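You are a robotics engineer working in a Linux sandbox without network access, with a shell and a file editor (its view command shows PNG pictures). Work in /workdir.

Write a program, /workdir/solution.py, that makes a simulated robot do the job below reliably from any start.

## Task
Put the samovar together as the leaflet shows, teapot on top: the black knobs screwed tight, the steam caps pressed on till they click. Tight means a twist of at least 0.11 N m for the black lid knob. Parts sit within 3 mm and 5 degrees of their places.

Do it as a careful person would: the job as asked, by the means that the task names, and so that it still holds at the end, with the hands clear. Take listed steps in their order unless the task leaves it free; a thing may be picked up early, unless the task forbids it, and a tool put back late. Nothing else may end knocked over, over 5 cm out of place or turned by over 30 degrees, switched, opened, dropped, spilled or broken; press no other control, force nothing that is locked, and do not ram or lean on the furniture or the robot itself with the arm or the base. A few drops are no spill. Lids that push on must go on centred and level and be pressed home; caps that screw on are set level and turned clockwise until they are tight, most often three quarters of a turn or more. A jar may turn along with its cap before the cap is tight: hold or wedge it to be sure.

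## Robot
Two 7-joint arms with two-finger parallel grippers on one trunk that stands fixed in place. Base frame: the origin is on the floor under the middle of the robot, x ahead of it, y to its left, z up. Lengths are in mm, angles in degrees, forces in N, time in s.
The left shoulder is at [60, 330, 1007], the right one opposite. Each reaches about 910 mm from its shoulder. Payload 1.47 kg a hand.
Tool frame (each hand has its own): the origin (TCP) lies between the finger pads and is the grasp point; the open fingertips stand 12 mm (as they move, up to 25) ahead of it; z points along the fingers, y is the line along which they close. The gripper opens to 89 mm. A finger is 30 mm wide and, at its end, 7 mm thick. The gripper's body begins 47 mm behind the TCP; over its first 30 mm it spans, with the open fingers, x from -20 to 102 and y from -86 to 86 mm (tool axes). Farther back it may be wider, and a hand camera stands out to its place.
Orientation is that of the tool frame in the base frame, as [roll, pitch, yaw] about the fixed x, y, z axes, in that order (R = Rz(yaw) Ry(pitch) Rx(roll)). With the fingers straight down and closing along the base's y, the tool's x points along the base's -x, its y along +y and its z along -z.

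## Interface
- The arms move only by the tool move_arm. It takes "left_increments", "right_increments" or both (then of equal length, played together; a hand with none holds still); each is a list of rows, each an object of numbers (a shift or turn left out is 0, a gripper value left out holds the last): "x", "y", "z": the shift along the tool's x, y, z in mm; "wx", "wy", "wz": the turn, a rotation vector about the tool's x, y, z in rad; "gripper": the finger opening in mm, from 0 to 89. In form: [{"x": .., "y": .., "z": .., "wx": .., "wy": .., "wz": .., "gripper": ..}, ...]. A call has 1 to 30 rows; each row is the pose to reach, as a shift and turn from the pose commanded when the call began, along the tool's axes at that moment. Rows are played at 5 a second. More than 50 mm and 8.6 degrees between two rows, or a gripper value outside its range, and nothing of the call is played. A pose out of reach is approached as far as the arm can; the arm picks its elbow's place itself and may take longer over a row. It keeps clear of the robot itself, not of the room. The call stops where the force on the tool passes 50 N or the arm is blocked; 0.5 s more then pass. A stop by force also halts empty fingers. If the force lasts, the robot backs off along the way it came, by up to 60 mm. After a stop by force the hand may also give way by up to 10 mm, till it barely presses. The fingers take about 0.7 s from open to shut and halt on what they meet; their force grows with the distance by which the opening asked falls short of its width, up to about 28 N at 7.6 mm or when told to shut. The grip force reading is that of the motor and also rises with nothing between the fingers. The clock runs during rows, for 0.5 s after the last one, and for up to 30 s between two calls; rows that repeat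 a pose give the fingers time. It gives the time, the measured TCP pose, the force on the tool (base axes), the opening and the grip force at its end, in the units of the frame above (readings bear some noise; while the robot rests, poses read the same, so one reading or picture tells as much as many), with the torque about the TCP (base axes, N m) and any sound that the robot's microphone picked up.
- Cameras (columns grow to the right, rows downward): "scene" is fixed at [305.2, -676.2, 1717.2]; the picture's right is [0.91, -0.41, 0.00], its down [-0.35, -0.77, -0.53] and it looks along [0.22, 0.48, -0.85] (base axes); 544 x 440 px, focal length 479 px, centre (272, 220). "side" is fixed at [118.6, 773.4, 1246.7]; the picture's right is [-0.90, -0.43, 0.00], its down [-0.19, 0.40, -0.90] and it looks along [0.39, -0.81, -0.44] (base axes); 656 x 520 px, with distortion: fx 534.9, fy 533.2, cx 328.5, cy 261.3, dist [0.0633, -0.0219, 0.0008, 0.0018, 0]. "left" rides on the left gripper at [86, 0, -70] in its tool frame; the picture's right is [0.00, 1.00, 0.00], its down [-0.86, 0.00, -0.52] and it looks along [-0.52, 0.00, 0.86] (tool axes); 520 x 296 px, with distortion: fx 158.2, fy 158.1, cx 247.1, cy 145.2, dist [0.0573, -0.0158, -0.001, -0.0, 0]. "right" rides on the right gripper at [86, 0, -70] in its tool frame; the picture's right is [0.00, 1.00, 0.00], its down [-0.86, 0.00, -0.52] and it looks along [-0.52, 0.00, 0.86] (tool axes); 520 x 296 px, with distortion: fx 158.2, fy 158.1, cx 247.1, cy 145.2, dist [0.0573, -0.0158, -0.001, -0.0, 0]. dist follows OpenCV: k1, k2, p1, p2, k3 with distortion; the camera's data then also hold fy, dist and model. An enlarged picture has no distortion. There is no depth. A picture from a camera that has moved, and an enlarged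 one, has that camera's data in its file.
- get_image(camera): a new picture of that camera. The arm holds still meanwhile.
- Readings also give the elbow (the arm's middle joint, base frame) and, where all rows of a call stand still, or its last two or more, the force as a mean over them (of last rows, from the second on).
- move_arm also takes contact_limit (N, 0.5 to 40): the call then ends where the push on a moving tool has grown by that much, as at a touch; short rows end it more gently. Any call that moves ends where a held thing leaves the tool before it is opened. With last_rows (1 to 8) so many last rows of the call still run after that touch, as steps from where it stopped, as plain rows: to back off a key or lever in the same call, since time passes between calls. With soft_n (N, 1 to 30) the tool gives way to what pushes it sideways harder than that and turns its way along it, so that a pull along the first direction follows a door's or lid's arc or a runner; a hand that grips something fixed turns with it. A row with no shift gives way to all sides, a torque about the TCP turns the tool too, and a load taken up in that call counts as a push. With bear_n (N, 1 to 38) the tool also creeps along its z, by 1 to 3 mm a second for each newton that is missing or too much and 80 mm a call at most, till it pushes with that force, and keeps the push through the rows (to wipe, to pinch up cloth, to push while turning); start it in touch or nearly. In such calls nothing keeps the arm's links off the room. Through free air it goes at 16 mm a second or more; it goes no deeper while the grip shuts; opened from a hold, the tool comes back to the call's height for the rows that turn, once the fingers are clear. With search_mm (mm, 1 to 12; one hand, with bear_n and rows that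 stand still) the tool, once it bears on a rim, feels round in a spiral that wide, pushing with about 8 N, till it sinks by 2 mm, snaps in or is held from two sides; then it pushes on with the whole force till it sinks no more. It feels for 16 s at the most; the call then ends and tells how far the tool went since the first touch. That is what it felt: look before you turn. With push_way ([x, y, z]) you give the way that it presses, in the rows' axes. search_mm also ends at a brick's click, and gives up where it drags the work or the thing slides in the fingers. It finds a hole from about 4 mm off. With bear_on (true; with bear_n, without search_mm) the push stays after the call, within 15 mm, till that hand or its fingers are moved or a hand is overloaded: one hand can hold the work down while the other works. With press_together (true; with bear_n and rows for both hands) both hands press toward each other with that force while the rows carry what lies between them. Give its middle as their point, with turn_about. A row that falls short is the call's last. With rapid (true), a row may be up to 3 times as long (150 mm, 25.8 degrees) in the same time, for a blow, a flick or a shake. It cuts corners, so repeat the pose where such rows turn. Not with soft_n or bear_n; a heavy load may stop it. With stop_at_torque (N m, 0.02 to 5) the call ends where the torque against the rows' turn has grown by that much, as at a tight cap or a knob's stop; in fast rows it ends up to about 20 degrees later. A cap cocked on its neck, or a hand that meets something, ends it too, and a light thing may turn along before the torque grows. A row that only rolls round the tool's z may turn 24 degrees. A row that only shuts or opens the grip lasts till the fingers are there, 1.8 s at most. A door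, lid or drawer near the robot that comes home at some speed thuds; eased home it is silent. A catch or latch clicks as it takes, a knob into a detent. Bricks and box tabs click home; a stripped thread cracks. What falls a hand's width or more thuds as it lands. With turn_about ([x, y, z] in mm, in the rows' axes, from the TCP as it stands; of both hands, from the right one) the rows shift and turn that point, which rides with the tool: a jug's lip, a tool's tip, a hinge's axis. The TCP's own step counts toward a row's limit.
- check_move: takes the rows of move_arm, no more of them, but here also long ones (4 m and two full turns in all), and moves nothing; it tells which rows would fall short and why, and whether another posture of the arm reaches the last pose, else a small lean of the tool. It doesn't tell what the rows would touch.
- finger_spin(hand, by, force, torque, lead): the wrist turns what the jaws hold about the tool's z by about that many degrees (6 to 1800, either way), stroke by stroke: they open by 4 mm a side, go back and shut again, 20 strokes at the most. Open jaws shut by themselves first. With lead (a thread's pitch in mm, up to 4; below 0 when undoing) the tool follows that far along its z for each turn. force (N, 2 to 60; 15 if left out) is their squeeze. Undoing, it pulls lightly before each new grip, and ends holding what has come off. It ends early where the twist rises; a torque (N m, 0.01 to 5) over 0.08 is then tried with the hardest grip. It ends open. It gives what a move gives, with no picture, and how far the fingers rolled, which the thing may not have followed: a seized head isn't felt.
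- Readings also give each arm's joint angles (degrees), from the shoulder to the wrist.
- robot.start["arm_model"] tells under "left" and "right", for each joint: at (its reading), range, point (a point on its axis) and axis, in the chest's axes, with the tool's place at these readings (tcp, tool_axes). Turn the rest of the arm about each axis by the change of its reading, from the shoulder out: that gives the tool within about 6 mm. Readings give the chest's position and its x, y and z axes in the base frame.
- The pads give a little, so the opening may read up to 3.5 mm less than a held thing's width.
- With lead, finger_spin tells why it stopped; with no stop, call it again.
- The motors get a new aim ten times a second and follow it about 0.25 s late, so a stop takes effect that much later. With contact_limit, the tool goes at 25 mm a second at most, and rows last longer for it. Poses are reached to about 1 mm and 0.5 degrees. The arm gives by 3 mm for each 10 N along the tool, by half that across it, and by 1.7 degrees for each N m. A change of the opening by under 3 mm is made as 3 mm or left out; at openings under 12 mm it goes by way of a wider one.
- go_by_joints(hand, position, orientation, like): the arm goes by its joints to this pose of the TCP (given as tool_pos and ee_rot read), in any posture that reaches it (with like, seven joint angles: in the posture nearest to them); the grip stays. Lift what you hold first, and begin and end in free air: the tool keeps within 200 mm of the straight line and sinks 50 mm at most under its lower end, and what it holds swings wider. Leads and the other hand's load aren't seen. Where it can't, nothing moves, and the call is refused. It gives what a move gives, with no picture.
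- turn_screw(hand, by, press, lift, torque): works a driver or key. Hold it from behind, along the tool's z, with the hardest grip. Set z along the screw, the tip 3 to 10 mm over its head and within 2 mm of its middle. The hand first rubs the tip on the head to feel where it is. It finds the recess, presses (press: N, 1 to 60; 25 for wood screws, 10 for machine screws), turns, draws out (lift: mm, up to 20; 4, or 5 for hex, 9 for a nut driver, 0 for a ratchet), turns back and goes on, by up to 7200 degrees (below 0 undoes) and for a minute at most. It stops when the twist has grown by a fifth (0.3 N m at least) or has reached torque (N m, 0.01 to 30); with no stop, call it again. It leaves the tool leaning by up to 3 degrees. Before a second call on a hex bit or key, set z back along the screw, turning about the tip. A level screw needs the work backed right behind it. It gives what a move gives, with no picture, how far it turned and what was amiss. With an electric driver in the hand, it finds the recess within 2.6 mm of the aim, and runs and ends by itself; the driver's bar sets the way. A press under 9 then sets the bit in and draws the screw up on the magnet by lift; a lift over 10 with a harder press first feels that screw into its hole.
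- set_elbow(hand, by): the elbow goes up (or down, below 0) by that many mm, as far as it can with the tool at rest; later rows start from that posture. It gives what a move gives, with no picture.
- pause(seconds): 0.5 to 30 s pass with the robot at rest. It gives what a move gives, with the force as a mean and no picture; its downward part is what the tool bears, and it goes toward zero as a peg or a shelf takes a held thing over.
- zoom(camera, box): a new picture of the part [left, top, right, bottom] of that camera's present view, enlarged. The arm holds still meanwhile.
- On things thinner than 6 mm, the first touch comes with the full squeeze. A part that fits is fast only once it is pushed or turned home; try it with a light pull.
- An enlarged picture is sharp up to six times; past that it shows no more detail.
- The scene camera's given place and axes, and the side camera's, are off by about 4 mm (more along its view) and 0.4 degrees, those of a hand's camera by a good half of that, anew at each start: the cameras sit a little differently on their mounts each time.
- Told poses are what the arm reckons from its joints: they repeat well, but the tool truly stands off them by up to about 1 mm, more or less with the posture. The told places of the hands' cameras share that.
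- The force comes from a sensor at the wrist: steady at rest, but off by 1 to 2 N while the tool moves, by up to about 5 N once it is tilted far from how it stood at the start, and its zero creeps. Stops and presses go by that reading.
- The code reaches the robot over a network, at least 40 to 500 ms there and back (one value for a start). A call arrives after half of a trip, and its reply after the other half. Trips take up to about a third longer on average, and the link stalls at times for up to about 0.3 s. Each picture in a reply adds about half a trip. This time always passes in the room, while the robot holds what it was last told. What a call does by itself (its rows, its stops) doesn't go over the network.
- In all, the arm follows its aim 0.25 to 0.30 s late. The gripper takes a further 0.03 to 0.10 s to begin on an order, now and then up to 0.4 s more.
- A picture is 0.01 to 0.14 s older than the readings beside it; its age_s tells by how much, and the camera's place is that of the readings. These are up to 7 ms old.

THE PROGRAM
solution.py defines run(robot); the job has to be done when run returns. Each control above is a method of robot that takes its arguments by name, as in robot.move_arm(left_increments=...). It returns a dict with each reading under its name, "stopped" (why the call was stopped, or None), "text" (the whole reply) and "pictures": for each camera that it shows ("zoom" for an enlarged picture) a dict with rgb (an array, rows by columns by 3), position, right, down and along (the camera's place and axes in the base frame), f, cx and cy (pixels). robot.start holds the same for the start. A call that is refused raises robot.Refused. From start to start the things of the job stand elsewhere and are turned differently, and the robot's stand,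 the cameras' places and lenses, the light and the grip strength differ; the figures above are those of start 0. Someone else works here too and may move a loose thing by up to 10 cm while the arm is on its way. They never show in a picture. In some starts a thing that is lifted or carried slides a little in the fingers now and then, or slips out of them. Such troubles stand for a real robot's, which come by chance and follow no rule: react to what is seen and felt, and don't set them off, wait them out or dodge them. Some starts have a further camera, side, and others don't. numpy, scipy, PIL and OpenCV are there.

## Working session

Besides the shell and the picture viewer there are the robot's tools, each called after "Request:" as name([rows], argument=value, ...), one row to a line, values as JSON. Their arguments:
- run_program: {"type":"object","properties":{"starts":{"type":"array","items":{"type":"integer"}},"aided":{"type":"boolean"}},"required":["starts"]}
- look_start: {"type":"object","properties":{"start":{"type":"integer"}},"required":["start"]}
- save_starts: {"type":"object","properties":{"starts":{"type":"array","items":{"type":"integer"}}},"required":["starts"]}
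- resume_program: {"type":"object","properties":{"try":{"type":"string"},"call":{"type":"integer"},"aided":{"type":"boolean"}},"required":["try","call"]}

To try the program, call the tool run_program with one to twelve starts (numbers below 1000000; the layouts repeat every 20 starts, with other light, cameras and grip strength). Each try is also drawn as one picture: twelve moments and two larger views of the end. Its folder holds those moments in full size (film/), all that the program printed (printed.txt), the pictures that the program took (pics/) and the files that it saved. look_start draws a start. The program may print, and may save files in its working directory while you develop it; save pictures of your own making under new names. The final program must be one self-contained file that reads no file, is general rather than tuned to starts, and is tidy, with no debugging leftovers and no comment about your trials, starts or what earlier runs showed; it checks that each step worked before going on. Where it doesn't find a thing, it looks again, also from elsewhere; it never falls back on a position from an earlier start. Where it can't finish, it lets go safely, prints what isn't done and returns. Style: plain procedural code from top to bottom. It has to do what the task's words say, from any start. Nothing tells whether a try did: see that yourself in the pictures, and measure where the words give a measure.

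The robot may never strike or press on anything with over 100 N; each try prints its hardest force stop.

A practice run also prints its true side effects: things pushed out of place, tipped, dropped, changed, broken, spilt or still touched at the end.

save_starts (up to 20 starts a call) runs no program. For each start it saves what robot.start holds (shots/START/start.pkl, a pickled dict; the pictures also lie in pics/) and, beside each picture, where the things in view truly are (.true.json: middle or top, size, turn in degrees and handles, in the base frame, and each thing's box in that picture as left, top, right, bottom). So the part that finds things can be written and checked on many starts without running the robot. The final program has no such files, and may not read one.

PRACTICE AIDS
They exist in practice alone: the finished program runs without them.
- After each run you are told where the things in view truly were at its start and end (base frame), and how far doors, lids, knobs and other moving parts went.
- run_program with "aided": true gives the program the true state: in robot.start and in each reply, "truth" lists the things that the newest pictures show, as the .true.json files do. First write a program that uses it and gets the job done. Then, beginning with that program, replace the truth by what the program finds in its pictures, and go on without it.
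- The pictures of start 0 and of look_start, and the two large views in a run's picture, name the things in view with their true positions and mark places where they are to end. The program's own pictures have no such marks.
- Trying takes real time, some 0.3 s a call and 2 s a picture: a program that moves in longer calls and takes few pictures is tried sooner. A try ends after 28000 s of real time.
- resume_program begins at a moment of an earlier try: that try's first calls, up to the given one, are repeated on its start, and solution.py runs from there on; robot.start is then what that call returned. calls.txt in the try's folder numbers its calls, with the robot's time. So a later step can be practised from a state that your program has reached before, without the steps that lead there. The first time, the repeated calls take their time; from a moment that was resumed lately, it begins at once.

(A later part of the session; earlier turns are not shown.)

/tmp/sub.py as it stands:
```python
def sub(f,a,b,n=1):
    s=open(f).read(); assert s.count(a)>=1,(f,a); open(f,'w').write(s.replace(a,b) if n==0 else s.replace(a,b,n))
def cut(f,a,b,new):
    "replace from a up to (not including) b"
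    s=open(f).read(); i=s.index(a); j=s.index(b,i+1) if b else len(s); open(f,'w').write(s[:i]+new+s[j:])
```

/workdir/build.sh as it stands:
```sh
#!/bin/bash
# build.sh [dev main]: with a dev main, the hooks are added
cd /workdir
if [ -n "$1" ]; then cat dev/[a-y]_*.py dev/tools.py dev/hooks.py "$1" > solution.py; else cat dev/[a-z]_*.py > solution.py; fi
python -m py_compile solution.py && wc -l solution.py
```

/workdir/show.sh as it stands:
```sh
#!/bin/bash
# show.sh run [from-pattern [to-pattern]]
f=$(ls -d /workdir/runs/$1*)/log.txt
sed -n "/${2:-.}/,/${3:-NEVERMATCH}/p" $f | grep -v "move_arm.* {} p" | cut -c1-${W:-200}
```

Request:
run_program(starts=[56,57,58,59,60,61,63,66])

```text
start 56: the program ran to its end; ended at 1719 s after 833 calls; force stops 0; side effects: sv lid was dropped, not set down; sv tube was dropped, not set down; sv basket was dropped, not set down; picture: runs/022_start56/film.png
truly, at the start (base frame, mm): ash pan middle [579.0, -293.0, 749.0], turned -108.0 degrees; samovar tap plug middle [665.0, -280.0, 769.0], turned -130.0 degrees; copper fire tube middle [485.0, -204.0, 812.0], turned 73.0 degrees; charcoal basket middle [633.0, 111.0, 796.0], turned 161.0 degrees; brass samovar lid middle [451.0, 371.0, 755.0], turned -30.0 degrees; brass teapot crown middle [645.0, 295.0, 765.0], turned 30.0 degrees; green teapot middle [456.0, -416.0, 771.0], turned 93.0 degrees; tea strainer middle [591.0, -435.0, 762.0], turned 156.0 degrees; green teapot lid middle [610.0, -554.0, 755.0], turned -2.0 degrees; black lid knob middle [500.0, 175.0, 753.0], turned -137.0 degrees; black lid knob middle [419.0, 41.0, 753.0], turned -163.0 degrees; copper steam cap middle [535.0, 90.0, 748.0], turned -153.0 degrees; copper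 steam cap middle [725.0, 65.0, 748.0], turned 120.0 degrees; brass samovar boiler middle [558.0, -60.0, 827.0], turned -90.0 degrees
truly, at the end (base frame, mm): ash pan middle [595.0, -95.0, 762.0], turned -90.0 degrees; samovar tap plug middle [487.0, -60.0, 845.0], turned 89.0 degrees; copper fire tube middle [595.0, -60.0, 882.0], turned -103.0 degrees; charcoal basket middle [594.0, -60.0, 911.0], turned 33.0 degrees; brass samovar lid middle [595.0, -60.0, 923.0], turned -90.0 degrees; brass teapot crown middle [595.0, -61.0, 963.0], turned -18.0 degrees; green teapot middle [595.0, -60.0, 1005.0], turned -90.0 degrees; tea strainer middle [595.0, -60.0, 1025.0], turned 163.0 degrees; green teapot lid middle [595.0, -60.0, 1055.0], turned 6.0 degrees; black lid knob middle [595.0, -108.0, 933.0], turned -173.0 degrees; black lid knob middle [595.0, -12.0, 933.0], turned -112.0 degrees; copper steam cap middle [643.0, -60.0, 927.0], turned -148.0 degrees; copper steam cap middle [547.0, -60.0, 927.0], turned -172.0 degrees
Trouble with the fire tube: test drop
Trouble with the charcoal basket: test drop
Trouble with the samovar lid: test drop
Trouble with the lid knob: test drop
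Trouble with the teapot: test drop
Done: the samovar is put together.

start 57: the program ran to its end; ended at 2189 s after 1104 calls; force stops 1, the hardest at 53 N; side effects: none; picture: runs/022_start57/film.png
truly, at the start (base frame, mm): ash pan middle [469.0, -161.0, 749.0], turned -87.0 degrees; samovar tap plug middle [218.0, -75.0, 769.0], turned 2.0 degrees; copper fire tube middle [582.0, 186.0, 812.0], turned -57.0 degrees; charcoal basket middle [450.0, 215.0, 796.0], turned 176.0 degrees; brass samovar lid middle [324.0, 350.0, 755.0], turned 176.0 degrees; brass teapot crown middle [655.0, 313.0, 765.0], turned -84.0 degrees; green teapot middle [241.0, -274.0, 771.0], turned 16.0 degrees; tea strainer middle [443.0, -364.0, 762.0], turned 105.0 degrees; green teapot lid middle [384.0, -188.0, 755.0], turned -104.0 degrees; black lid knob middle [222.0, 231.0, 753.0], turned -155.0 degrees; black lid knob middle [215.0, 397.0, 753.0], turned 109.0 degrees; copper steam cap middle [520.0, 339.0, 748.0], turned -61.0 degrees; copper steam cap middle [230.0, 66.0, 748.0], turned -166.0 degrees; brass samovar boiler middle [408.0, 40.0, 827.0], turned -90.0 degrees; samovar leaflet middle [637.0, -324.0, 873.0], turned -91.0 degrees
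truly, at the end (base frame, mm): ash pan middle [445.0, 5.0, 762.0], turned -90.0 degrees; samovar tap plug middle [337.0, 40.0, 845.0], turned 89.0 degrees; copper fire tube middle [445.0, 40.0, 883.0], turned 78.0 degrees; charcoal basket middle [446.0, 40.0, 911.0], turned 107.0 degrees; brass samovar lid middle [445.0, 40.0, 923.0], turned -90.0 degrees; brass teapot crown middle [551.0, 393.0, 773.0], turned 46.0 degrees; green teapot middle [241.0, -274.0, 771.0], turned 16.0 degrees; tea strainer middle [443.0, -364.0, 762.0], turned 105.0 degrees; green teapot lid middle [384.0, -188.0, 755.0], turned -104.0 degrees; black lid knob middle [446.0, -8.0, 933.0], turned 179.0 degrees; black lid knob middle [445.0, 88.0, 933.0], turned -154.0 degrees; copper steam cap middle [493.0, 41.0, 927.0], turned -65.0 degrees; copper steam cap middle [397.0, 40.0, 927.0], turned -14.0 degrees; foil-wrapped kebab middle [235.0, -850.0, 755.0], turned -6.0 degrees
Trouble with the tap plug: test drop
Trouble with the fire tube: test drop
Trouble with the fire tube: stopped in row 2 (left hand): the held thing left the tool
Trouble with the fire tube: the left hand fell short
Trouble with the fire tube: stopped in row 2 (left hand): the force on the tool passed its limit at 53 N (the 
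Trouble with the fire tube: the left hand fell short
Trouble with the charcoal basket: stopped in row 6 (left hand): the held thing left the tool
Trouble with the lid knob: it is not where it was
Trouble with the teapot crown: test drop
Trouble with the teapot crown: stopped in row 8 (left hand): the held thing left the tool
Trouble with the teapot crown: stopped in row 6 (left hand): the held thing left the tool
Not done: teapot crown, teapot, tea strainer, teapot lid

start 58: the program ran to its end; ended at 2079 s after 1016 calls; force stops 0; side effects: none; picture: runs/022_start58/film.png
truly, at the start (base frame, mm): ash pan middle [522.0, -158.0, 749.0], turned 82.0 degrees; samovar tap plug middle [347.0, 98.0, 769.0], turned 40.0 degrees; copper fire tube middle [728.0, 54.0, 812.0], turned 29.0 degrees; charcoal basket middle [440.0, 247.0, 796.0], turned 112.0 degrees; brass samovar lid middle [611.0, 388.0, 755.0], turned 166.0 degrees; brass teapot crown middle [421.0, 395.0, 765.0], turned -152.0 degrees; green teapot middle [388.0, -272.0, 771.0], turned -9.0 degrees; tea strainer middle [542.0, -280.0, 762.0], turned 126.0 degrees; green teapot lid middle [429.0, -142.0, 755.0], turned 109.0 degrees; black lid knob middle [429.0, 518.0, 753.0], turned 157.0 degrees; black lid knob middle [315.0, 414.0, 753.0], turned -9.0 degrees; copper steam cap middle [365.0, 273.0, 748.0], turned 160.0 degrees; copper steam cap middle [702.0, 132.0, 748.0], turned -135.0 degrees; brass samovar boiler middle [508.0, 90.0, 827.0], turned -90.0 degrees; samovar leaflet middle [734.0, -250.0, 873.0], turned -92.0 degrees
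truly, at the end (base frame, mm): ash pan middle [546.0, 55.0, 762.0], turned -90.0 degrees; samovar tap plug middle [438.0, 88.0, 845.0], turned 35.0 degrees; copper fire tube middle [546.0, 89.0, 882.0], turned -82.0 degrees; charcoal basket middle [546.0, 90.0, 911.0], turned 116.0 degrees; brass samovar lid middle [545.0, 89.0, 923.0], turned -89.0 degrees; brass teapot crown middle [448.0, 532.0, 773.0], turned 160.0 degrees; green teapot middle [388.0, -272.0, 771.0], turned -9.0 degrees; tea strainer middle [542.0, -280.0, 762.0], turned 126.0 degrees; green teapot lid middle [429.0, -142.0, 755.0], turned 109.0 degrees; black lid knob middle [546.0, 41.0, 933.0], turned 54.0 degrees; black lid knob middle [544.0, 137.0, 933.0], turned -177.0 degrees; copper steam cap middle [593.0, 90.0, 927.0], turned 169.0 degrees; copper steam cap middle [497.0, 88.0, 927.0], turned -59.0 degrees; foil-wrapped kebab middle [335.0, -800.0, 755.0], turned -6.0 degrees
Trouble with the fire tube: stopped in row 2 (left hand): the held thing left the tool
Trouble with the fire tube: stopped in row 9 (left hand): the held thing left the tool
Trouble with the fire tube: stopped in row 18 (left hand): the held thing left the tool
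Trouble with the samovar lid: test drop
Trouble with the samovar lid: stopped in row 5 (left hand): the held thing left the tool
Trouble with the lid knob: test drop
Trouble with the steam cap: test drop
Trouble with the teapot crown: stopped in row 8 (left hand): the held thing left the tool
Trouble with the teapot crown: it is not in the fingers as it should be
Trouble with the teapot crown: stopped in row 9 (left hand): the held thing left the tool
Trouble with the teapot crown: stopped in row 2 (left hand): the held thing left the tool
Trouble with the teapot crown: stopped in row 3 (left hand): the held thing left the tool
Not done: teapot crown, teapot, tea strainer, teapot lid

start 59: the program ran to its end; ended at 493 s after 202 calls; force stops 0; side effects: none; picture: runs/022_start59/film.png
truly, at the start (base frame, mm): ash pan middle [582.0, -141.0, 749.0], turned -79.0 degrees; samovar tap plug middle [359.0, -55.0, 769.0], turned -135.0 degrees; copper fire tube middle [346.0, 128.0, 812.0], turned 48.0 degrees; charcoal basket middle [725.0, 298.0, 796.0], turned -158.0 degrees; brass samovar lid middle [421.0, 282.0, 755.0], turned -82.0 degrees; brass teapot crown middle [525.0, 482.0, 765.0], turned 86.0 degrees; green teapot middle [481.0, -281.0, 771.0], turned 9.0 degrees; tea strainer middle [549.0, -417.0, 762.0], turned 119.0 degrees; green teapot lid middle [467.0, -128.0, 755.0], turned 97.0 degrees; black lid knob middle [355.0, -162.0, 753.0], turned -91.0 degrees; black lid knob middle [536.0, 241.0, 753.0], turned -80.0 degrees; copper steam cap middle [342.0, 3.0, 748.0], turned 54.0 degrees; copper steam cap middle [537.0, 306.0, 748.0], turned 134.0 degrees; brass samovar boiler middle [508.0, 40.0, 827.0], turned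 -90.0 degrees; samovar leaflet middle [744.0, -290.0, 873.0], turned -90.0 degrees
truly, at the end (base frame, mm): ash pan middle [582.0, -141.0, 749.0], turned -79.0 degrees; samovar tap plug middle [441.0, 52.0, 751.0], turned -150.0 degrees; copper fire tube middle [346.0, 128.0, 812.0], turned 48.0 degrees; charcoal basket middle [725.0, 298.0, 796.0], turned -158.0 degrees; brass samovar lid middle [421.0, 282.0, 755.0], turned -82.0 degrees; brass teapot crown middle [525.0, 482.0, 765.0], turned 86.0 degrees; green teapot middle [481.0, -281.0, 771.0], turned 9.0 degrees; tea strainer middle [549.0, -417.0, 762.0], turned 119.0 degrees; green teapot lid middle [467.0, -128.0, 755.0], turned 97.0 degrees; black lid knob middle [355.0, -162.0, 753.0], turned -91.0 degrees; black lid knob middle [536.0, 241.0, 753.0], turned -80.0 degrees; copper steam cap middle [342.0, 3.0, 748.0], turned 54.0 degrees; copper steam cap middle [537.0, 306.0, 748.0], turned 134.0 degrees; foil-wrapped kebab middle [335.0, -850.0, 755.0], turned -6.0 degrees
Trouble with the tap plug: test drop
Trouble with the tap plug: no hand can take it as it lies and bring it to its place
Trouble with the tap plug: no hand can take it as it lies and bring it to its place
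Trouble with the tap plug: no hand can take it as it lies and bring it to its place
Trouble with the tap plug: no hand can take it as it lies and bring it to its place
Trouble with the tap plug: no hand can take it as it lies and bring it to its place
Trouble with the tap plug: no hand can take it as it lies and bring it to its place
Not done: tap plug, ash pan, fire tube, charcoal basket, samovar lid, lid knob, lid knob, steam cap, steam cap

start 60: the program ran to its end; ended at 1746 s after 721 calls; force stops 0; side effects: sv lid on the floor; picture: runs/022_start60/film.png
truly, at the start (base frame, mm): ash pan middle [677.0, -276.0, 749.0], turned 72.0 degrees; samovar tap plug middle [504.0, 86.0, 769.0], turned 126.0 degrees; copper fire tube middle [814.0, 159.0, 812.0], turned 115.0 degrees; charcoal basket middle [776.0, 19.0, 796.0], turned -9.0 degrees; brass samovar lid middle [647.0, 170.0, 755.0], turned -104.0 degrees; brass teapot crown middle [586.0, 333.0, 765.0], turned -65.0 degrees; green teapot middle [503.0, -442.0, 771.0], turned -6.0 degrees; tea strainer middle [537.0, -336.0, 762.0], turned -159.0 degrees; green teapot lid middle [562.0, -548.0, 755.0], turned 47.0 degrees; black lid knob middle [423.0, -130.0, 753.0], turned -43.0 degrees; black lid knob middle [478.0, 157.0, 753.0], turned -10.0 degrees; copper steam cap middle [456.0, 403.0, 748.0], turned 154.0 degrees; copper steam cap middle [460.0, 338.0, 748.0], turned -59.0 degrees; brass samovar boiler middle [608.0, -60.0, 827.0], turned -90.0 degrees
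truly, at the end (base frame, mm): ash pan middle [646.0, -95.0, 762.0], turned -90.0 degrees; samovar tap plug middle [537.0, -60.0, 845.0], turned 90.0 degrees; copper fire tube middle [645.0, -60.0, 882.0], turned 65.0 degrees; charcoal basket middle [645.0, -60.0, 911.0], turned 165.0 degrees; brass samovar lid middle [266.0, 220.0, 15.0], turned -59.0 degrees; brass teapot crown middle [586.0, 333.0, 765.0], turned -65.0 degrees; green teapot middle [503.0, -442.0, 771.0], turned -6.0 degrees; tea strainer middle [537.0, -336.0, 762.0], turned -159.0 degrees; green teapot lid middle [562.0, -548.0, 755.0], turned 47.0 degrees; black lid knob middle [423.0, -130.0, 753.0], turned -43.0 degrees; black lid knob middle [545.0, 155.0, 753.0], turned -144.0 degrees; copper steam cap middle [456.0, 403.0, 748.0], turned 154.0 degrees; copper steam cap middle [460.0, 338.0, 748.0], turned -59.0 degrees
Trouble with the tap plug: stopped in row 5 (left hand): the held thing left the tool
Trouble with the charcoal basket: test drop
Trouble with the charcoal basket: stopped in row 6 (right hand): the held thing left the tool
Trouble with the samovar lid: test drop
Trouble with the samovar lid: it is not where it was
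Trouble with the samovar lid: it is not where it was
Trouble with the samovar lid: it is not where it was
Trouble with the samovar lid: the fingers did not close on it
Trouble with the samovar lid: it is not where it was
Trouble with the samovar lid: it is not where it was
Not done: samovar lid, lid knob, lid knob, steam cap, steam cap, teapot crown, teapot, tea strainer, teapot li

start 61: the program ran to its end; ended at 478 s after 198 calls; force stops 0; side effects: none; picture: runs/022_start61/film.png
truly, at the start (base frame, mm): ash pan middle [585.0, -435.0, 749.0], turned 107.0 degrees; samovar tap plug middle [666.0, -87.0, 769.0], turned 86.0 degrees; copper fire tube middle [708.0, 126.0, 812.0], turned -171.0 degrees; charcoal basket middle [453.0, 340.0, 796.0], turned 76.0 degrees; brass samovar lid middle [467.0, 156.0, 755.0], turned 74.0 degrees; brass teapot crown middle [648.0, 386.0, 765.0], turned -127.0 degrees; green teapot middle [466.0, -313.0, 771.0], turned -102.0 degrees; tea strainer middle [361.0, -502.0, 762.0], turned 40.0 degrees; green teapot lid middle [327.0, -327.0, 755.0], turned -152.0 degrees; black lid knob middle [397.0, -201.0, 753.0], turned 180.0 degrees; black lid knob middle [368.0, 24.0, 753.0], turned -179.0 degrees; copper steam cap middle [343.0, 209.0, 748.0], turned -80.0 degrees; copper steam cap middle [380.0, 291.0, 748.0], turned 68.0 degrees; brass samovar boiler middle [508.0, -60.0, 827.0], turned -90.0 degrees; samovar leaflet middle [744.0, -390.0, 873.0], turned -90.0 degrees
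truly, at the end (base frame, mm): ash pan middle [585.0, -435.0, 749.0], turned 107.0 degrees; samovar tap plug middle [616.0, -106.0, 751.0], turned 173.0 degrees; copper fire tube middle [708.0, 126.0, 812.0], turned -171.0 degrees; charcoal basket middle [453.0, 340.0, 796.0], turned 76.0 degrees; brass samovar lid middle [467.0, 156.0, 755.0], turned 74.0 degrees; brass teapot crown middle [648.0, 386.0, 765.0], turned -127.0 degrees; green teapot middle [466.0, -313.0, 771.0], turned -102.0 degrees; tea strainer middle [361.0, -502.0, 762.0], turned 40.0 degrees; green teapot lid middle [327.0, -327.0, 755.0], turned -152.0 degrees; black lid knob middle [397.0, -201.0, 753.0], turned 180.0 degrees; black lid knob middle [368.0, 24.0, 753.0], turned -179.0 degrees; copper steam cap middle [343.0, 209.0, 748.0], turned -80.0 degrees; copper steam cap middle [380.0, 291.0, 748.0], turned 68.0 degrees
Trouble with the tap plug: test drop
Trouble with the tap plug: no hand can take it as it lies and bring it to its place
Trouble with the tap plug: no hand can take it as it lies and bring it to its place
Trouble with the tap plug: no hand can take it as it lies and bring it to its place
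Trouble with the tap plug: no hand can take it as it lies and bring it to its place
Trouble with the tap plug: no hand can take it as it lies and bring it to its place
Trouble with the tap plug: no hand can take it as it lies and bring it to its place
Not done: tap plug, ash pan, fire tube, charcoal basket, samovar lid, lid knob, lid knob, steam cap, steam cap

start 63: the program ran to its end; ended at 1887 s after 857 calls; force stops 0; side effects: none; picture: runs/022_start63/film.png
truly, at the start (base frame, mm): ash pan middle [480.0, -336.0, 749.0], turned 170.0 degrees; samovar tap plug middle [502.0, -451.0, 769.0], turned 29.0 degrees; copper fire tube middle [525.0, 389.0, 812.0], turned -17.0 degrees; charcoal basket middle [669.0, 134.0, 796.0], turned 70.0 degrees; brass samovar lid middle [356.0, 197.0, 755.0], turned -88.0 degrees; brass teapot crown middle [621.0, 290.0, 765.0], turned 11.0 degrees; green teapot middle [306.0, -420.0, 771.0], turned 40.0 degrees; tea strainer middle [441.0, -520.0, 762.0], turned -7.0 degrees; green teapot lid middle [299.0, -101.0, 755.0], turned -2.0 degrees; black lid knob middle [664.0, 64.0, 753.0], turned -133.0 degrees; black lid knob middle [573.0, 194.0, 753.0], turned 113.0 degrees; copper steam cap middle [601.0, 365.0, 748.0], turned -99.0 degrees; copper steam cap middle [272.0, 35.0, 748.0], turned 14.0 degrees; brass samovar boiler middle [458.0, -60.0, 827.0], turned -90.0 degrees
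truly, at the end (base frame, mm): ash pan middle [495.0, -94.0, 762.0], turned -90.0 degrees; samovar tap plug middle [387.0, -60.0, 845.0], turned 89.0 degrees; copper fire tube middle [495.0, -60.0, 882.0], turned -9.0 degrees; charcoal basket middle [495.0, -60.0, 911.0], turned 31.0 degrees; brass samovar lid middle [495.0, -60.0, 923.0], turned -89.0 degrees; brass teapot crown middle [495.0, -60.0, 963.0], turned -145.0 degrees; green teapot middle [495.0, -59.0, 1006.0], turned -90.0 degrees; tea strainer middle [495.0, -61.0, 1025.0], turned -151.0 degrees; green teapot lid middle [327.0, -22.0, 754.0], turned -65.0 degrees; black lid knob middle [494.0, -12.0, 933.0], turned -130.0 degrees; black lid knob middle [496.0, -108.0, 933.0], turned 16.0 degrees; copper steam cap middle [447.0, -61.0, 927.0], turned -15.0 degrees; copper steam cap middle [543.0, -59.0, 927.0], turned 6.0 degrees; brass samovar boiler middle [458.0, -60.0, 827.0], turned -90.0 degrees
Trouble with the tap plug: test drop
Trouble with the ash pan: test drop
Trouble with the teapot crown: test drop
Trouble with the teapot crown: stopped in row 2 (left hand): the held thing left the tool
Trouble with the teapot crown: stopped in row 5 (left hand): the held thing left the tool
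Trouble with the tea strainer: stopped in row 3 (right hand): the held thing left the tool
Trouble with the teapot lid: test drop
Trouble with the teapot lid: the right hand fell short
Trouble with the teapot lid: the right hand fell short
Trouble with the teapot lid: the right hand fell short
Trouble with the teapot lid: the right hand fell short
Trouble with the teapot lid: the right hand fell short
Trouble with the teapot lid: the right hand fell short
Trouble: the right hand fell short
Trouble: the right hand fell short
Trouble: the right hand fell short
Not done: teapot lid

start 66: the program ran to its end; ended at 1297 s after 440 calls; force stops 0; side effects: none; picture: runs/022_start66/film.png
truly, at the start (base frame, mm): ash pan middle [580.0, -234.0, 749.0], turned -89.0 degrees; samovar tap plug middle [508.0, -128.0, 769.0], turned 96.0 degrees; copper fire tube middle [653.0, 217.0, 812.0], turned 113.0 degrees; charcoal basket middle [467.0, 344.0, 796.0], turned 100.0 degrees; brass samovar lid middle [491.0, 223.0, 755.0], turned 1.0 degrees; brass teapot crown middle [591.0, 374.0, 765.0], turned -38.0 degrees; green teapot middle [448.0, -283.0, 771.0], turned 120.0 degrees; tea strainer middle [518.0, -426.0, 762.0], turned 135.0 degrees; green teapot lid middle [347.0, 123.0, 755.0], turned -109.0 degrees; black lid knob middle [378.0, 505.0, 753.0], turned 90.0 degrees; black lid knob middle [471.0, 419.0, 753.0], turned 72.0 degrees; copper steam cap middle [430.0, 455.0, 748.0], turned -94.0 degrees; copper steam cap middle [564.0, 506.0, 748.0], turned -102.0 degrees; brass samovar boiler middle [508.0, 40.0, 827.0], turned -90.0 degrees
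truly, at the end (base frame, mm): ash pan middle [580.0, -234.0, 749.0], turned -89.0 degrees; samovar tap plug middle [55.0, -159.0, 60.0], turned -4.0 degrees; copper fire tube middle [653.0, 217.0, 812.0], turned 113.0 degrees; charcoal basket middle [467.0, 344.0, 796.0], turned 100.0 degrees; brass samovar lid middle [491.0, 223.0, 755.0], turned 1.0 degrees; brass teapot crown middle [591.0, 374.0, 765.0], turned -38.0 degrees; green teapot middle [448.0, -283.0, 771.0], turned 120.0 degrees; tea strainer middle [518.0, -426.0, 762.0], turned 135.0 degrees; green teapot lid middle [347.0, 123.0, 755.0], turned -109.0 degrees; black lid knob middle [378.0, 505.0, 753.0], turned 90.0 degrees; black lid knob middle [471.0, 419.0, 753.0], turned 72.0 degrees; copper steam cap middle [430.0, 455.0, 748.0], turned -94.0 degrees; copper steam cap middle [564.0, 506.0, 748.0], turned -102.0 degrees; foil-wrapped kebab middle [335.0, -850.0, 755.0], turned -6.0 degrees
Trouble with the tap plug: test drop
Trouble with the tap plug: it is not where it was
Trouble with the tap plug: it is not where it was
Trouble with the tap plug: it is not where it was
Trouble with the tap plug: no hand can take it as it lies and bring it to its place
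Trouble with the tap plug: it is not where it was
Trouble with the tap plug: no hand can take it as it lies and bring it to its place
Not done: tap plug, ash pan, fire tube, charcoal basket, samovar lid, lid knob, lid knob, steam cap, steam cap
```

```bash
cd /workdir; W=230 ./show.sh 022_start57 "DROP tube" "STEP basket" | grep -v "pause\|stock\|go_by_j\|recover" | sed 's/move_arm//; s/ real.*//' | cut -c1-215 | head -70
```

```text
  DROP tube [509.9 133.7 986.9 | az 5.9 lean 16.0]
Trouble with the fire tube: test drop
  look_for tube 8 True [645.2 206.8 761.7 | az -155.4 lean 89.7] L90 3s
  look_for tube 2 True [645.3 206.6 761.9 | az 24.3 lean 89.9] L90 1s
STEP tube relay  left [545.0 161.3 773.4 | az 24.3 lean 0.0] [560.8 163.7 773.4 | az 90.0 lean 0.0] [-12.  30.  30.  88.  -4.  76.  46.]
  fit31 #227 locate tube share 0.68 d[ 1.24  0.61 -0.03  0.    0.    0.06] -> [646.5 207.2 761.9 | az 24.4 lean 89.9]
    #229 t518  left n3 {'contact_limit': 3} p[546.2, 161.6, 773.2] F[-0.6, -0.8, 0.0] T[0.12, -0.08, 0.01] o60.0 g0.0  
  fit32 #232 check_hold tube share 0.86 d[ 0.22  0.77 -0.68 -0.14  0.32  0.21] -> [646.3 208.2 790.5 | az -165.4 lean 89.4]
  fit33 #234 check_hold tube share 0.86 d[ 0.02  0.18  0.01  0.01 -0.    0.01] -> [561.2 273.5 783.5 | az 53.5 lean 89.9]
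    #236 t528  left n4 {'contact_limit': 2} p[560.8, 163.6, 773.1] F[-0.6, -0.8, -1.7] T[0.07, -0.08, 0.01] o43.2 g27.3 stopped in row 4 (left hand): touch 
  look_for tube 2 True [560.2 127.7 761.7 | az 90.1 lean 89.5] L90 1s
STEP tube relay  left [556.6 247.0 776.0 | az 80.0 lean 36.8] [545.5 180.6 859.3 | az -120.0 lean 55.5] [-32.  31.  51.  95. -13.  75.  52.]
  fit35 #248 locate tube share 0.74 d[-0.48  1.28 -0.01 -0.    0.    0.05] -> [559.8 129.0 761.7 | az 1.8 lean 89.5]
    #250 t563  left n3 {'contact_limit': 3} p[556.1, 248.5, 776.5] F[0.7, -2.4, 0.9] T[0.37, 0.12, 0.03] o59.5 g0.2  
  fit36 #253 check_hold tube share 0.39 d[-0.45 -0.88  4.56 -0.31  0.1   0.09] -> [558.4 128.2 796.3 | az 1.6 lean 89.7]
  fit37 #253 check_hold tube share 0.43 d[ 0.38 -0.79 -1.22  0.21 -0.04 -0.03] -> [563.2 129.5 775.8 | az 30.9 lean 81.4]
  fit38 #253 check_hold tube share 0.56 d[-0.72 -1.96  5.96  0.13  0.12  0.25] -> [554.2 128.0 812.6 | az -25.9 lean 83.0]
  fit39 #253 check_hold tube share 0.27 d[ 4.22  1.54 -8.88  0.48  0.21  0.62] -> [571.9 136.4 750.1 | az 54.0 lean 71.5]
  fit40 #253 check_hold tube share 0.47 d[-5.01 -1.52  7.35  0.17 -0.58 -0.93] -> [545.1 132.5 832.0 | az -50.0 lean 73.5]
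  fit41 #257 check_hold tube share 0.51 d[-1.73 -2.77 -0.7  -0.61  0.28 -0.03] -> [537.0 165.7 761.1 | az -120.1 lean 0.8]
  fit42 #257 check_hold tube share 0.24 d[-1.06 -6.58  2.15  0.64 -0.49 -0.03] -> [530.0 148.7 765.0 | az -120.2 lean 7.3]
  fit43 #257 check_hold tube share 0.33 d[-0.03 -0.27 -0.78 -0.69  0.19 -0.09] -> [546.4 181.5 762.0 | az -120.1 lean 7.2]
  fit44 #257 check_hold tube share 0.24 d[ 1.93  2.26 -1.12  0.32  0.31  0.15] -> [523.6 141.4 766.1 | az -120.0 lean 18.0]
  fit45 #257 check_hold tube share 0.26 d[ 2.19  3.12 -0.5  -0.02 -0.04 -0.02] -> [558.0 201.1 766.6 | az -120.0 lean 17.9]
    #259 t581  left n4 {'contact_limit': 2} p[544.8, 177.2, 863.4] F[4.3, -3.7, -0.5] T[0.3, 0.31, -0.75] o42.5 g25.0 stopped in row 4 (left hand): touch 
  look_for tube 2 True [525.9 143.1 739.9 | az 4.0 lean 0.0] L0 1s
STEP tube final  left [525.9 143.1 877.5 | az 4.0 lean 0.0] [444.6 39.8 947.5 | az 0.7 lean 0.0] [-117.  -34.  114.   91.   36.   91.   19.]
  fit47 #271 locate tube share 0.76 d[-0.37 -0.09 -0.22  0.    0.    0.  ] -> [525.5 143.0 739.7 | az 4.0 lean 0.0]
    #273 t609  left n2 {'contact_limit': 3} p[525.3, 142.9, 877.1] F[-0.6, -0.8, 0.1] T[0.13, -0.08, 0.01] o60.0 g0.2  
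Trouble with the fire tube: stopped in row 2 (left hand): the held thing left the tool
    #277 t615  left n1 {'contact_limit': 12} p[525.9, 143.4, 909.8] F[-0.4, -0.5, 3.3] T[0.1, -0.11, 0.01] o8.8 g28.0  
Trouble with the fire tube: the left hand fell short
Trouble with the fire tube: stopped in row 2 (left hand): the force on the tool passed its limit at 53 N (the readings are from after the stop)
Trouble with the fire tube: the left hand fell short
  fit48 #287 check_hold tube share 0.09 d[ 5.34  8.42 -5.46 -0.07  0.12  0.  ] -> [531.6 151.5 756.5 | az 4.2 lean 0.3]
  fit49 #287 check_hold tube share 0.15 d[-5.68 -9.33  6.66 -0.07 -0.73 -0.14] -> [538.8 135.2 770.0 | az 4.1 lean 8.9]
  fit50 #287 check_hold tube share 0.09 d[ 6.28  9.18 -6.31  0.05  0.28 -0.09] -> [514.2 150.9 756.9 | az 4.1 lean 8.1]
  fit51 #287 check_hold tube share 0.14 d[-11.49   7.81   2.3   -0.07   1.47   0.12] -> [555.4 154.0 770.9 | az 4.4 lean 16.7]
  fit52 #287 check_hold tube share 0.13 d[-9.5  -5.43  6.45 -0.44  1.11  0.96] -> [476.0 134.5 774.7 | az 5.0 lean 18.9]
    #289 t629  left n4 {'contact_limit': 2} p[525.8, 143.0, 887.8] F[-0.4, -0.8, 0.4] T[0.11, -0.06, 0.01] o8.0 g28.3 stopped in row 2 (left hand): touch {'stops so far': '1, the hardest at 53 N'}
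  look_for tube 8 True [529.1 124.7 739.9 | az 0.0 lean 0.0] L0 6s
  look_for tube 2 True [528.8 124.9 739.9 | az 0.0 lean 0.0] L0 2s
STEP tube final  left [528.8 124.9 877.5 | az 30.0 lean 0.0] [444.6 39.8 947.5 | az 0.7 lean 0.0] [12. 20.  8. 91.  7. 81. 39.]
  fit55 #318 locate tube share 0.81 d[-0.16 -0.   -0.28  0.    0.    0.  ] -> [528.6 124.9 739.6 | az 30.0 lean 0.0]
    #320 t694  left n2 {'contact_limit': 3} p[528.5, 125.1, 877.0] F[-0.6, -0.6, -0.1] T[0.08, -0.1, 0.0] o60.0 g0.1  {'stops so far': '1, the hardest at 53 N'}
  fit56 #323 check_hold tube share 0.77 d[-0.24 -0.21 -0.46 -0.04 -0.12  0.  ] -> [528.6 125.1 769.1 | az 30.0 lean 0.1]
  fit57 #325 sight tube share 0.81 d[0.68 0.27 0.02 0.   0.   0.  ] -> [445.3 40.1 879.9 | az 0.0 lean 0.0]
  fit58 #326 check_hold tube share 0.83 d[-0.26  0.09 -0.22  0.05  0.3  -0.  ] -> [444.4 39.6 929.5 | az 0.7 lean 0.3]
    #328 t708  left n15 {'contact_limit': 4} p[445.1, 40.0, 947.3] F[-0.8, -0.5, 0.0] T[0.1, -0.12, 0.0] o42.5 g26.5 stopped in row 15 (left hand): touch {'stops so far': '1, the hardest at 53 N'}
  fit59 #331 seen_pose tube share 0.91 d[ 1.11  0.41 -0.43  0.04 -0.59 -0.  ] -> [446.4 40.5 809.5 | az 0.7 lean 0.6]
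  == state 3 at call 331
STEP basket final  left [447.4 213.5 869.1 | az 37.0 lean 8.0] [443.4 40.5 984.1 | az 0.7 lean 8.0] [ 23.   1.  14. 110.  -0.  69.  38.]
```

```bash
cd /workdir; W=230 ./show.sh 022_start57 "DROP crown" | grep -v "pause\|stock\|go_by_j\|recover" | sed 's/move_arm//; s/ real.*//' | cut -c1-190 | head -56
```

```text
  DROP crown [375.1 203.8 923.0 | az -109.3 lean 16.2]
Trouble with the teapot crown: test drop
  look_for crown 8 True [364.0 299.0 764.4 | az 94.2 lean 71.2] L71 1s
  look_for crown 2 True [363.8 298.5 764.6 | az 94.3 lean 71.7] L72 1s
STEP crown relay  left [367.5 305.4 783.4 | az 99.0 lean 14.2] [497.4 302.5 765.2 | az -120.0 lean 61.0] [  3. -19. -10. 141.   7.  70.  35.]
  fit104 #757 locate crown share 0.84 d[ 0.03 -0.25 -0.2  -0.   -0.   -0.05] -> [363.8 298.3 764.4 | az 134.8 lean 71.7]
    #759 t1480  left n3 {'contact_limit': 3} p[367.4, 305.1, 783.1] F[0.2, -1.0, -0.5] T[0.15, 0.06, -0.04] o67.5 g0.1  {'stops so far': '1, the hardest at 53 N'}
  fit105 #762 check_hold crown share 0.87 d[-0.21 -0.33 -0.31  0.45  0.08 -0.27] -> [363.7 298.1 794.1 | az 134.1 lean 71.4]
  fit106 #765 check_hold crown share 0.88 d[ 0.06  0.15  0.06  0.16 -0.03  0.02] -> [490.6 290.0 771.8 | az -120.0 lean 10.7]
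    #767 t1496  left n4 {'contact_limit': 2} p[498.0, 302.9, 764.0] F[3.4, -3.5, 0.3] T[0.27, 0.29, -0.66] o52.0 g27.7 stopped in row 4 (left hand): touch {'stops so far': '1, the hardest at
  look_for crown 2 True [518.0 331.5 764.5 | az -108.3 lean 71.6] L72 2s
STEP crown relay  left [515.9 325.4 783.9 | az -108.3 lean 0.0] [490.0 350.8 765.2 | az -90.0 lean 61.0] [  6.   7.  -7. 115.  11.  71.  34.]
  fit108 #776 locate crown share 0.85 d[-0.33  0.18 -0.13  0.   -0.   -0.02] -> [517.6 331.7 764.4 | az -108.3 lean 71.6]
    #778 t1520  left n3 {'contact_limit': 3} p[515.9, 325.3, 783.6] F[-0.5, -0.6, -0.1] T[0.09, -0.06, 0.01] o68.0 g0.0  {'stops so far': '1, the hardest at 53 N'}
  fit109 #781 check_hold crown share 0.87 d[ 0.02 -0.4  -0.81 -0.35  0.12  0.1 ] -> [517.0 330.7 793.3 | az -108.6 lean 71.4]
  fit110 #783 check_hold crown share 0.89 d[ 0.07  0.11  0.1   0.09 -0.06 -0.03] -> [489.7 337.7 772.1 | az -90.1 lean 10.9]
    #785 t1530  left n4 {'contact_limit': 2} p[490.1, 351.7, 764.0] F[2.4, -3.3, 1.3] T[0.37, 0.25, -0.34] o50.5 g27.7 stopped in row 4 (left hand): touch {'stops so far': '1, the hardest at
  look_for crown 2 True [470.1 392.7 764.6 | az -110.3 lean 71.7] L72 1s
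STEP crown relay  left [467.9 386.7 784.0 | az -110.3 lean 0.0] [494.8 378.2 765.2 | az 120.0 lean 61.0] [  6.   6. -14. 116.  11.  71.  34.]
  fit112 #794 locate crown share 0.86 d[-0.14 -0.04 -0.31  0.   -0.   -0.04] -> [470.0 392.6 764.3 | az -110.4 lean 71.7]
    #796 t1555  left n3 {'contact_limit': 3} p[467.6, 386.6, 783.4] F[-0.5, -0.4, -0.1] T[0.05, -0.06, 0.01] o68.0 g0.0  {'stops so far': '1, the hardest at 53 N'}
  fit113 #799 check_hold crown share 0.88 d[ 0.08 -0.24  0.1   0.44 -0.15  0.2 ] -> [469.8 392.6 794.6 | az -110.2 lean 72.2]
  fit114 #802 check_hold crown share 0.90 d[ 0.09 -0.09  0.01 -0.07 -0.08  0.02] -> [488.4 390.2 772.2 | az 119.6 lean 10.7]
    #804 t1570  left n4 {'contact_limit': 2} p[494.7, 378.4, 763.9] F[1.8, -0.6, -1.5] T[0.26, 0.24, 0.16] o52.0 g27.1 stopped in row 4 (left hand): touch {'stops so far': '1, the hardest at
  look_for crown 2 True [518.3 336.4 764.8 | az 118.7 lean 71.9] L72 2s
STEP crown relay  left [515.3 342.0 784.1 | az 118.7 lean 0.0] [490.0 355.4 765.2 | az -90.0 lean 61.0] [  1.   7. -15. 115.  12.  71.  33.]
  fit116 #813 locate crown share 0.84 d[-0.16  0.17  0.02 -0.   -0.   -0.09] -> [518.2 336.5 764.8 | az 118.6 lean 71.9]
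    #815 t1595  left n3 {'contact_limit': 3} p[515.3, 342.2, 784.7] F[-0.5, -0.5, -0.3] T[0.07, -0.08, 0.01] o68.0 g0.0  {'stops so far': '1, the hardest at 53 N'}
  fit117 #818 check_hold crown share 0.85 d[-0.19  0.15  0.5  -0.44 -0.26  0.45] -> [517.9 336.4 795.1 | az 119.0 lean 72.3]
Trouble with the teapot crown: stopped in row 8 (left hand): the held thing left the tool
  look_for crown 8 True [558.4 215.1 789.8 | az 180.0 lean 0.0] L180 3s
  look_for crown 2 True [558.1 214.7 789.8 | az 180.0 lean 0.0] L180 3s
STEP crown relay  left [560.6 210.3 787.0 | az -60.0 lean 29.0] [492.6 256.6 787.5 | az -120.0 lean 61.0] [15. 22. -9. 96. 13. 75. 34.]
  fit120 #847 locate crown share 0.71 d[ 0.41  0.29 -0.2  -0.    0.    0.01] -> [558.5 215.0 789.6 | az 120.0 lean 0.0]
    #849 t1670  left n3 {'contact_limit': 3} p[560.6, 210.1, 786.6] F[0.0, -0.1, -0.9] T[0.07, 0.04, 0.02] o67.5 g0.0  {'stops so far': '1, the hardest at 53 N'}
  fit121 #852 check_hold crown share 0.78 d[ 0.16 -0.05  0.    0.33  0.23 -0.05] -> [559.0 214.9 819.7 | az 120.0 lean 0.3]
  fit122 #854 check_hold crown share 0.64 d[-0.03 -0.16 -0.31 -0.58  0.26 -0.06] -> [493.7 258.7 803.6 | az -121.0 lean 89.4]
    #856 t1681  left n4 {'contact_limit': 2} p[492.2, 256.8, 786.2] F[4.0, -2.9, -1.2] T[0.22, 0.29, -0.63] o52.0 g27.7 stopped in row 4 (left hand): touch {'stops so far': '1, the hardest a
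  look_for crown 2 True [493.5 259.1 764.7 | az -120.0 lean 71.9] L72 2s
STEP crown relay  left [490.3 253.5 784.0 | az -120.0 lean 0.0] [494.1 277.4 765.2 | az -120.0 lean 61.0] [ -0.   5.   7. 115.   9.  72.  36.]
  fit124 #865 locate crown share 0.65 d[-0.05 -0.1  -0.36  0.   -0.   -0.12] -> [493.4 259.0 764.4 | az -120.1 lean 71.9]
    #867 t1706  left n3 {'contact_limit': 3} p[489.8, 253.6, 783.6] F[-0.3, 0.0, 0.1] T[0.01, -0.04, 0.01] o68.0 g0.0  {'stops so far': '1, the hardest at 53 N'}
  fit125 #870 check_hold crown share 0.84 d[ 0.13 -0.21  0.15  0.79 -0.45  0.19] -> [493.2 259.0 794.5 | az -120.0 lean 72.8]
  fit126 #872 check_hold crown share 0.87 d[ 0.04  0.22  0.08  0.2  -0.03  0.03] -> [486.8 265.3 772.0 | az -120.0 lean 11.1]
    #874 t1716  left n4 {'contact_limit': 2} p[493.8, 277.3, 763.6] F[4.2, -3.0, 0.3] T[0.25, 0.34, -0.68] o51.5 g27.3 stopped in row 4 (left hand): touch {'stops so far': '1, the hardest at
  look_for crown 2 True [510.4 315.4 764.5 | az -127.3 lean 71.6] L72 2s
STEP crown relay  left [506.6 310.3 783.8 | az -127.3 lean 0.0] [489.8 335.4 765.2 | az -90.0 lean 61.0] [  8.   6.  -5. 115.  10.  70.  34.]
  fit128 #883 locate crown share 0.85 d[-0.16 -0.01 -0.17 -0.    0.    0.03] -> [510.3 315.3 764.3 | az -127.3 lean 71.6]
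    #885 t1741  left n3 {'contact_limit': 3} p[506.2, 310.2, 783.0] F[-0.3, -0.5, 0.2] T[0.07, -0.05, 0.01] o68.0 g0.0  {'stops so far': '1, the hardest at 53 N'}
  fit129 #888 check_hold crown share 0.86 d[ 0.01  0.01 -0.33 -0.16  0.12  0.03] -> [509.9 315.0 794.6 | az -127.3 lean 71.4]
  fit130 #890 check_hold crown share 0.90 d[ 0.04  0.14  0.11  0.13 -0.05 -0.02] -> [489.8 321.8 771.8 | az -90.0 lean 10.6]
    #892 t1752  left n4 {'contact_limit': 2} p[489.8, 334.6, 763.8] F[2.9, -3.2, 1.7] T[0.41, 0.26, -0.37] o50.8 g27.3 stopped in row 4 (left hand): touch {'stops so far': '1, the hardest at
  look_for crown 2 True [494.1 396.2 764.6 | az -94.3 lean 71.7] L72 2s
STEP crown relay  left [493.6 389.9 783.9 | az -94.3 lean 0.0] [494.8 378.1 765.2 | az 120.0 lean 61.0] [ 10.   6. -15. 115.  11.  71.  34.]
  fit132 #901 locate crown share 0.85 d[-0.17  0.22 -0.2  -0.    0.    0.02] -> [494.0 396.5 764.4 | az -94.3 lean 71.7]
    #903 t1775  left n3 {'contact_limit': 3} p[493.5, 390.3, 783.6] F[-0.3, -0.1, 0.2] T[0.02, -0.05, 0.01] o68.0 g0.1  {'stops so far': '1, the hardest at 53 N'}
```

```bash
cd /workdir && ls dev dev/test && wc -l dev/[a-y]_*.py && cat build.sh show.sh /tmp/sub.py 2>/dev/null | head -60
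```

```text
dev:
a_geo.py
b_parts.py
c_fit.py
d_arm.py
e_find.py
f_look.py
g_plan.py
h_work.py
hooks.py
i_fasten.py
load.py
mont.py
old
rect.py
tools.py
y_job.pyls: cannot access 'dev/test': No such file or directory
```

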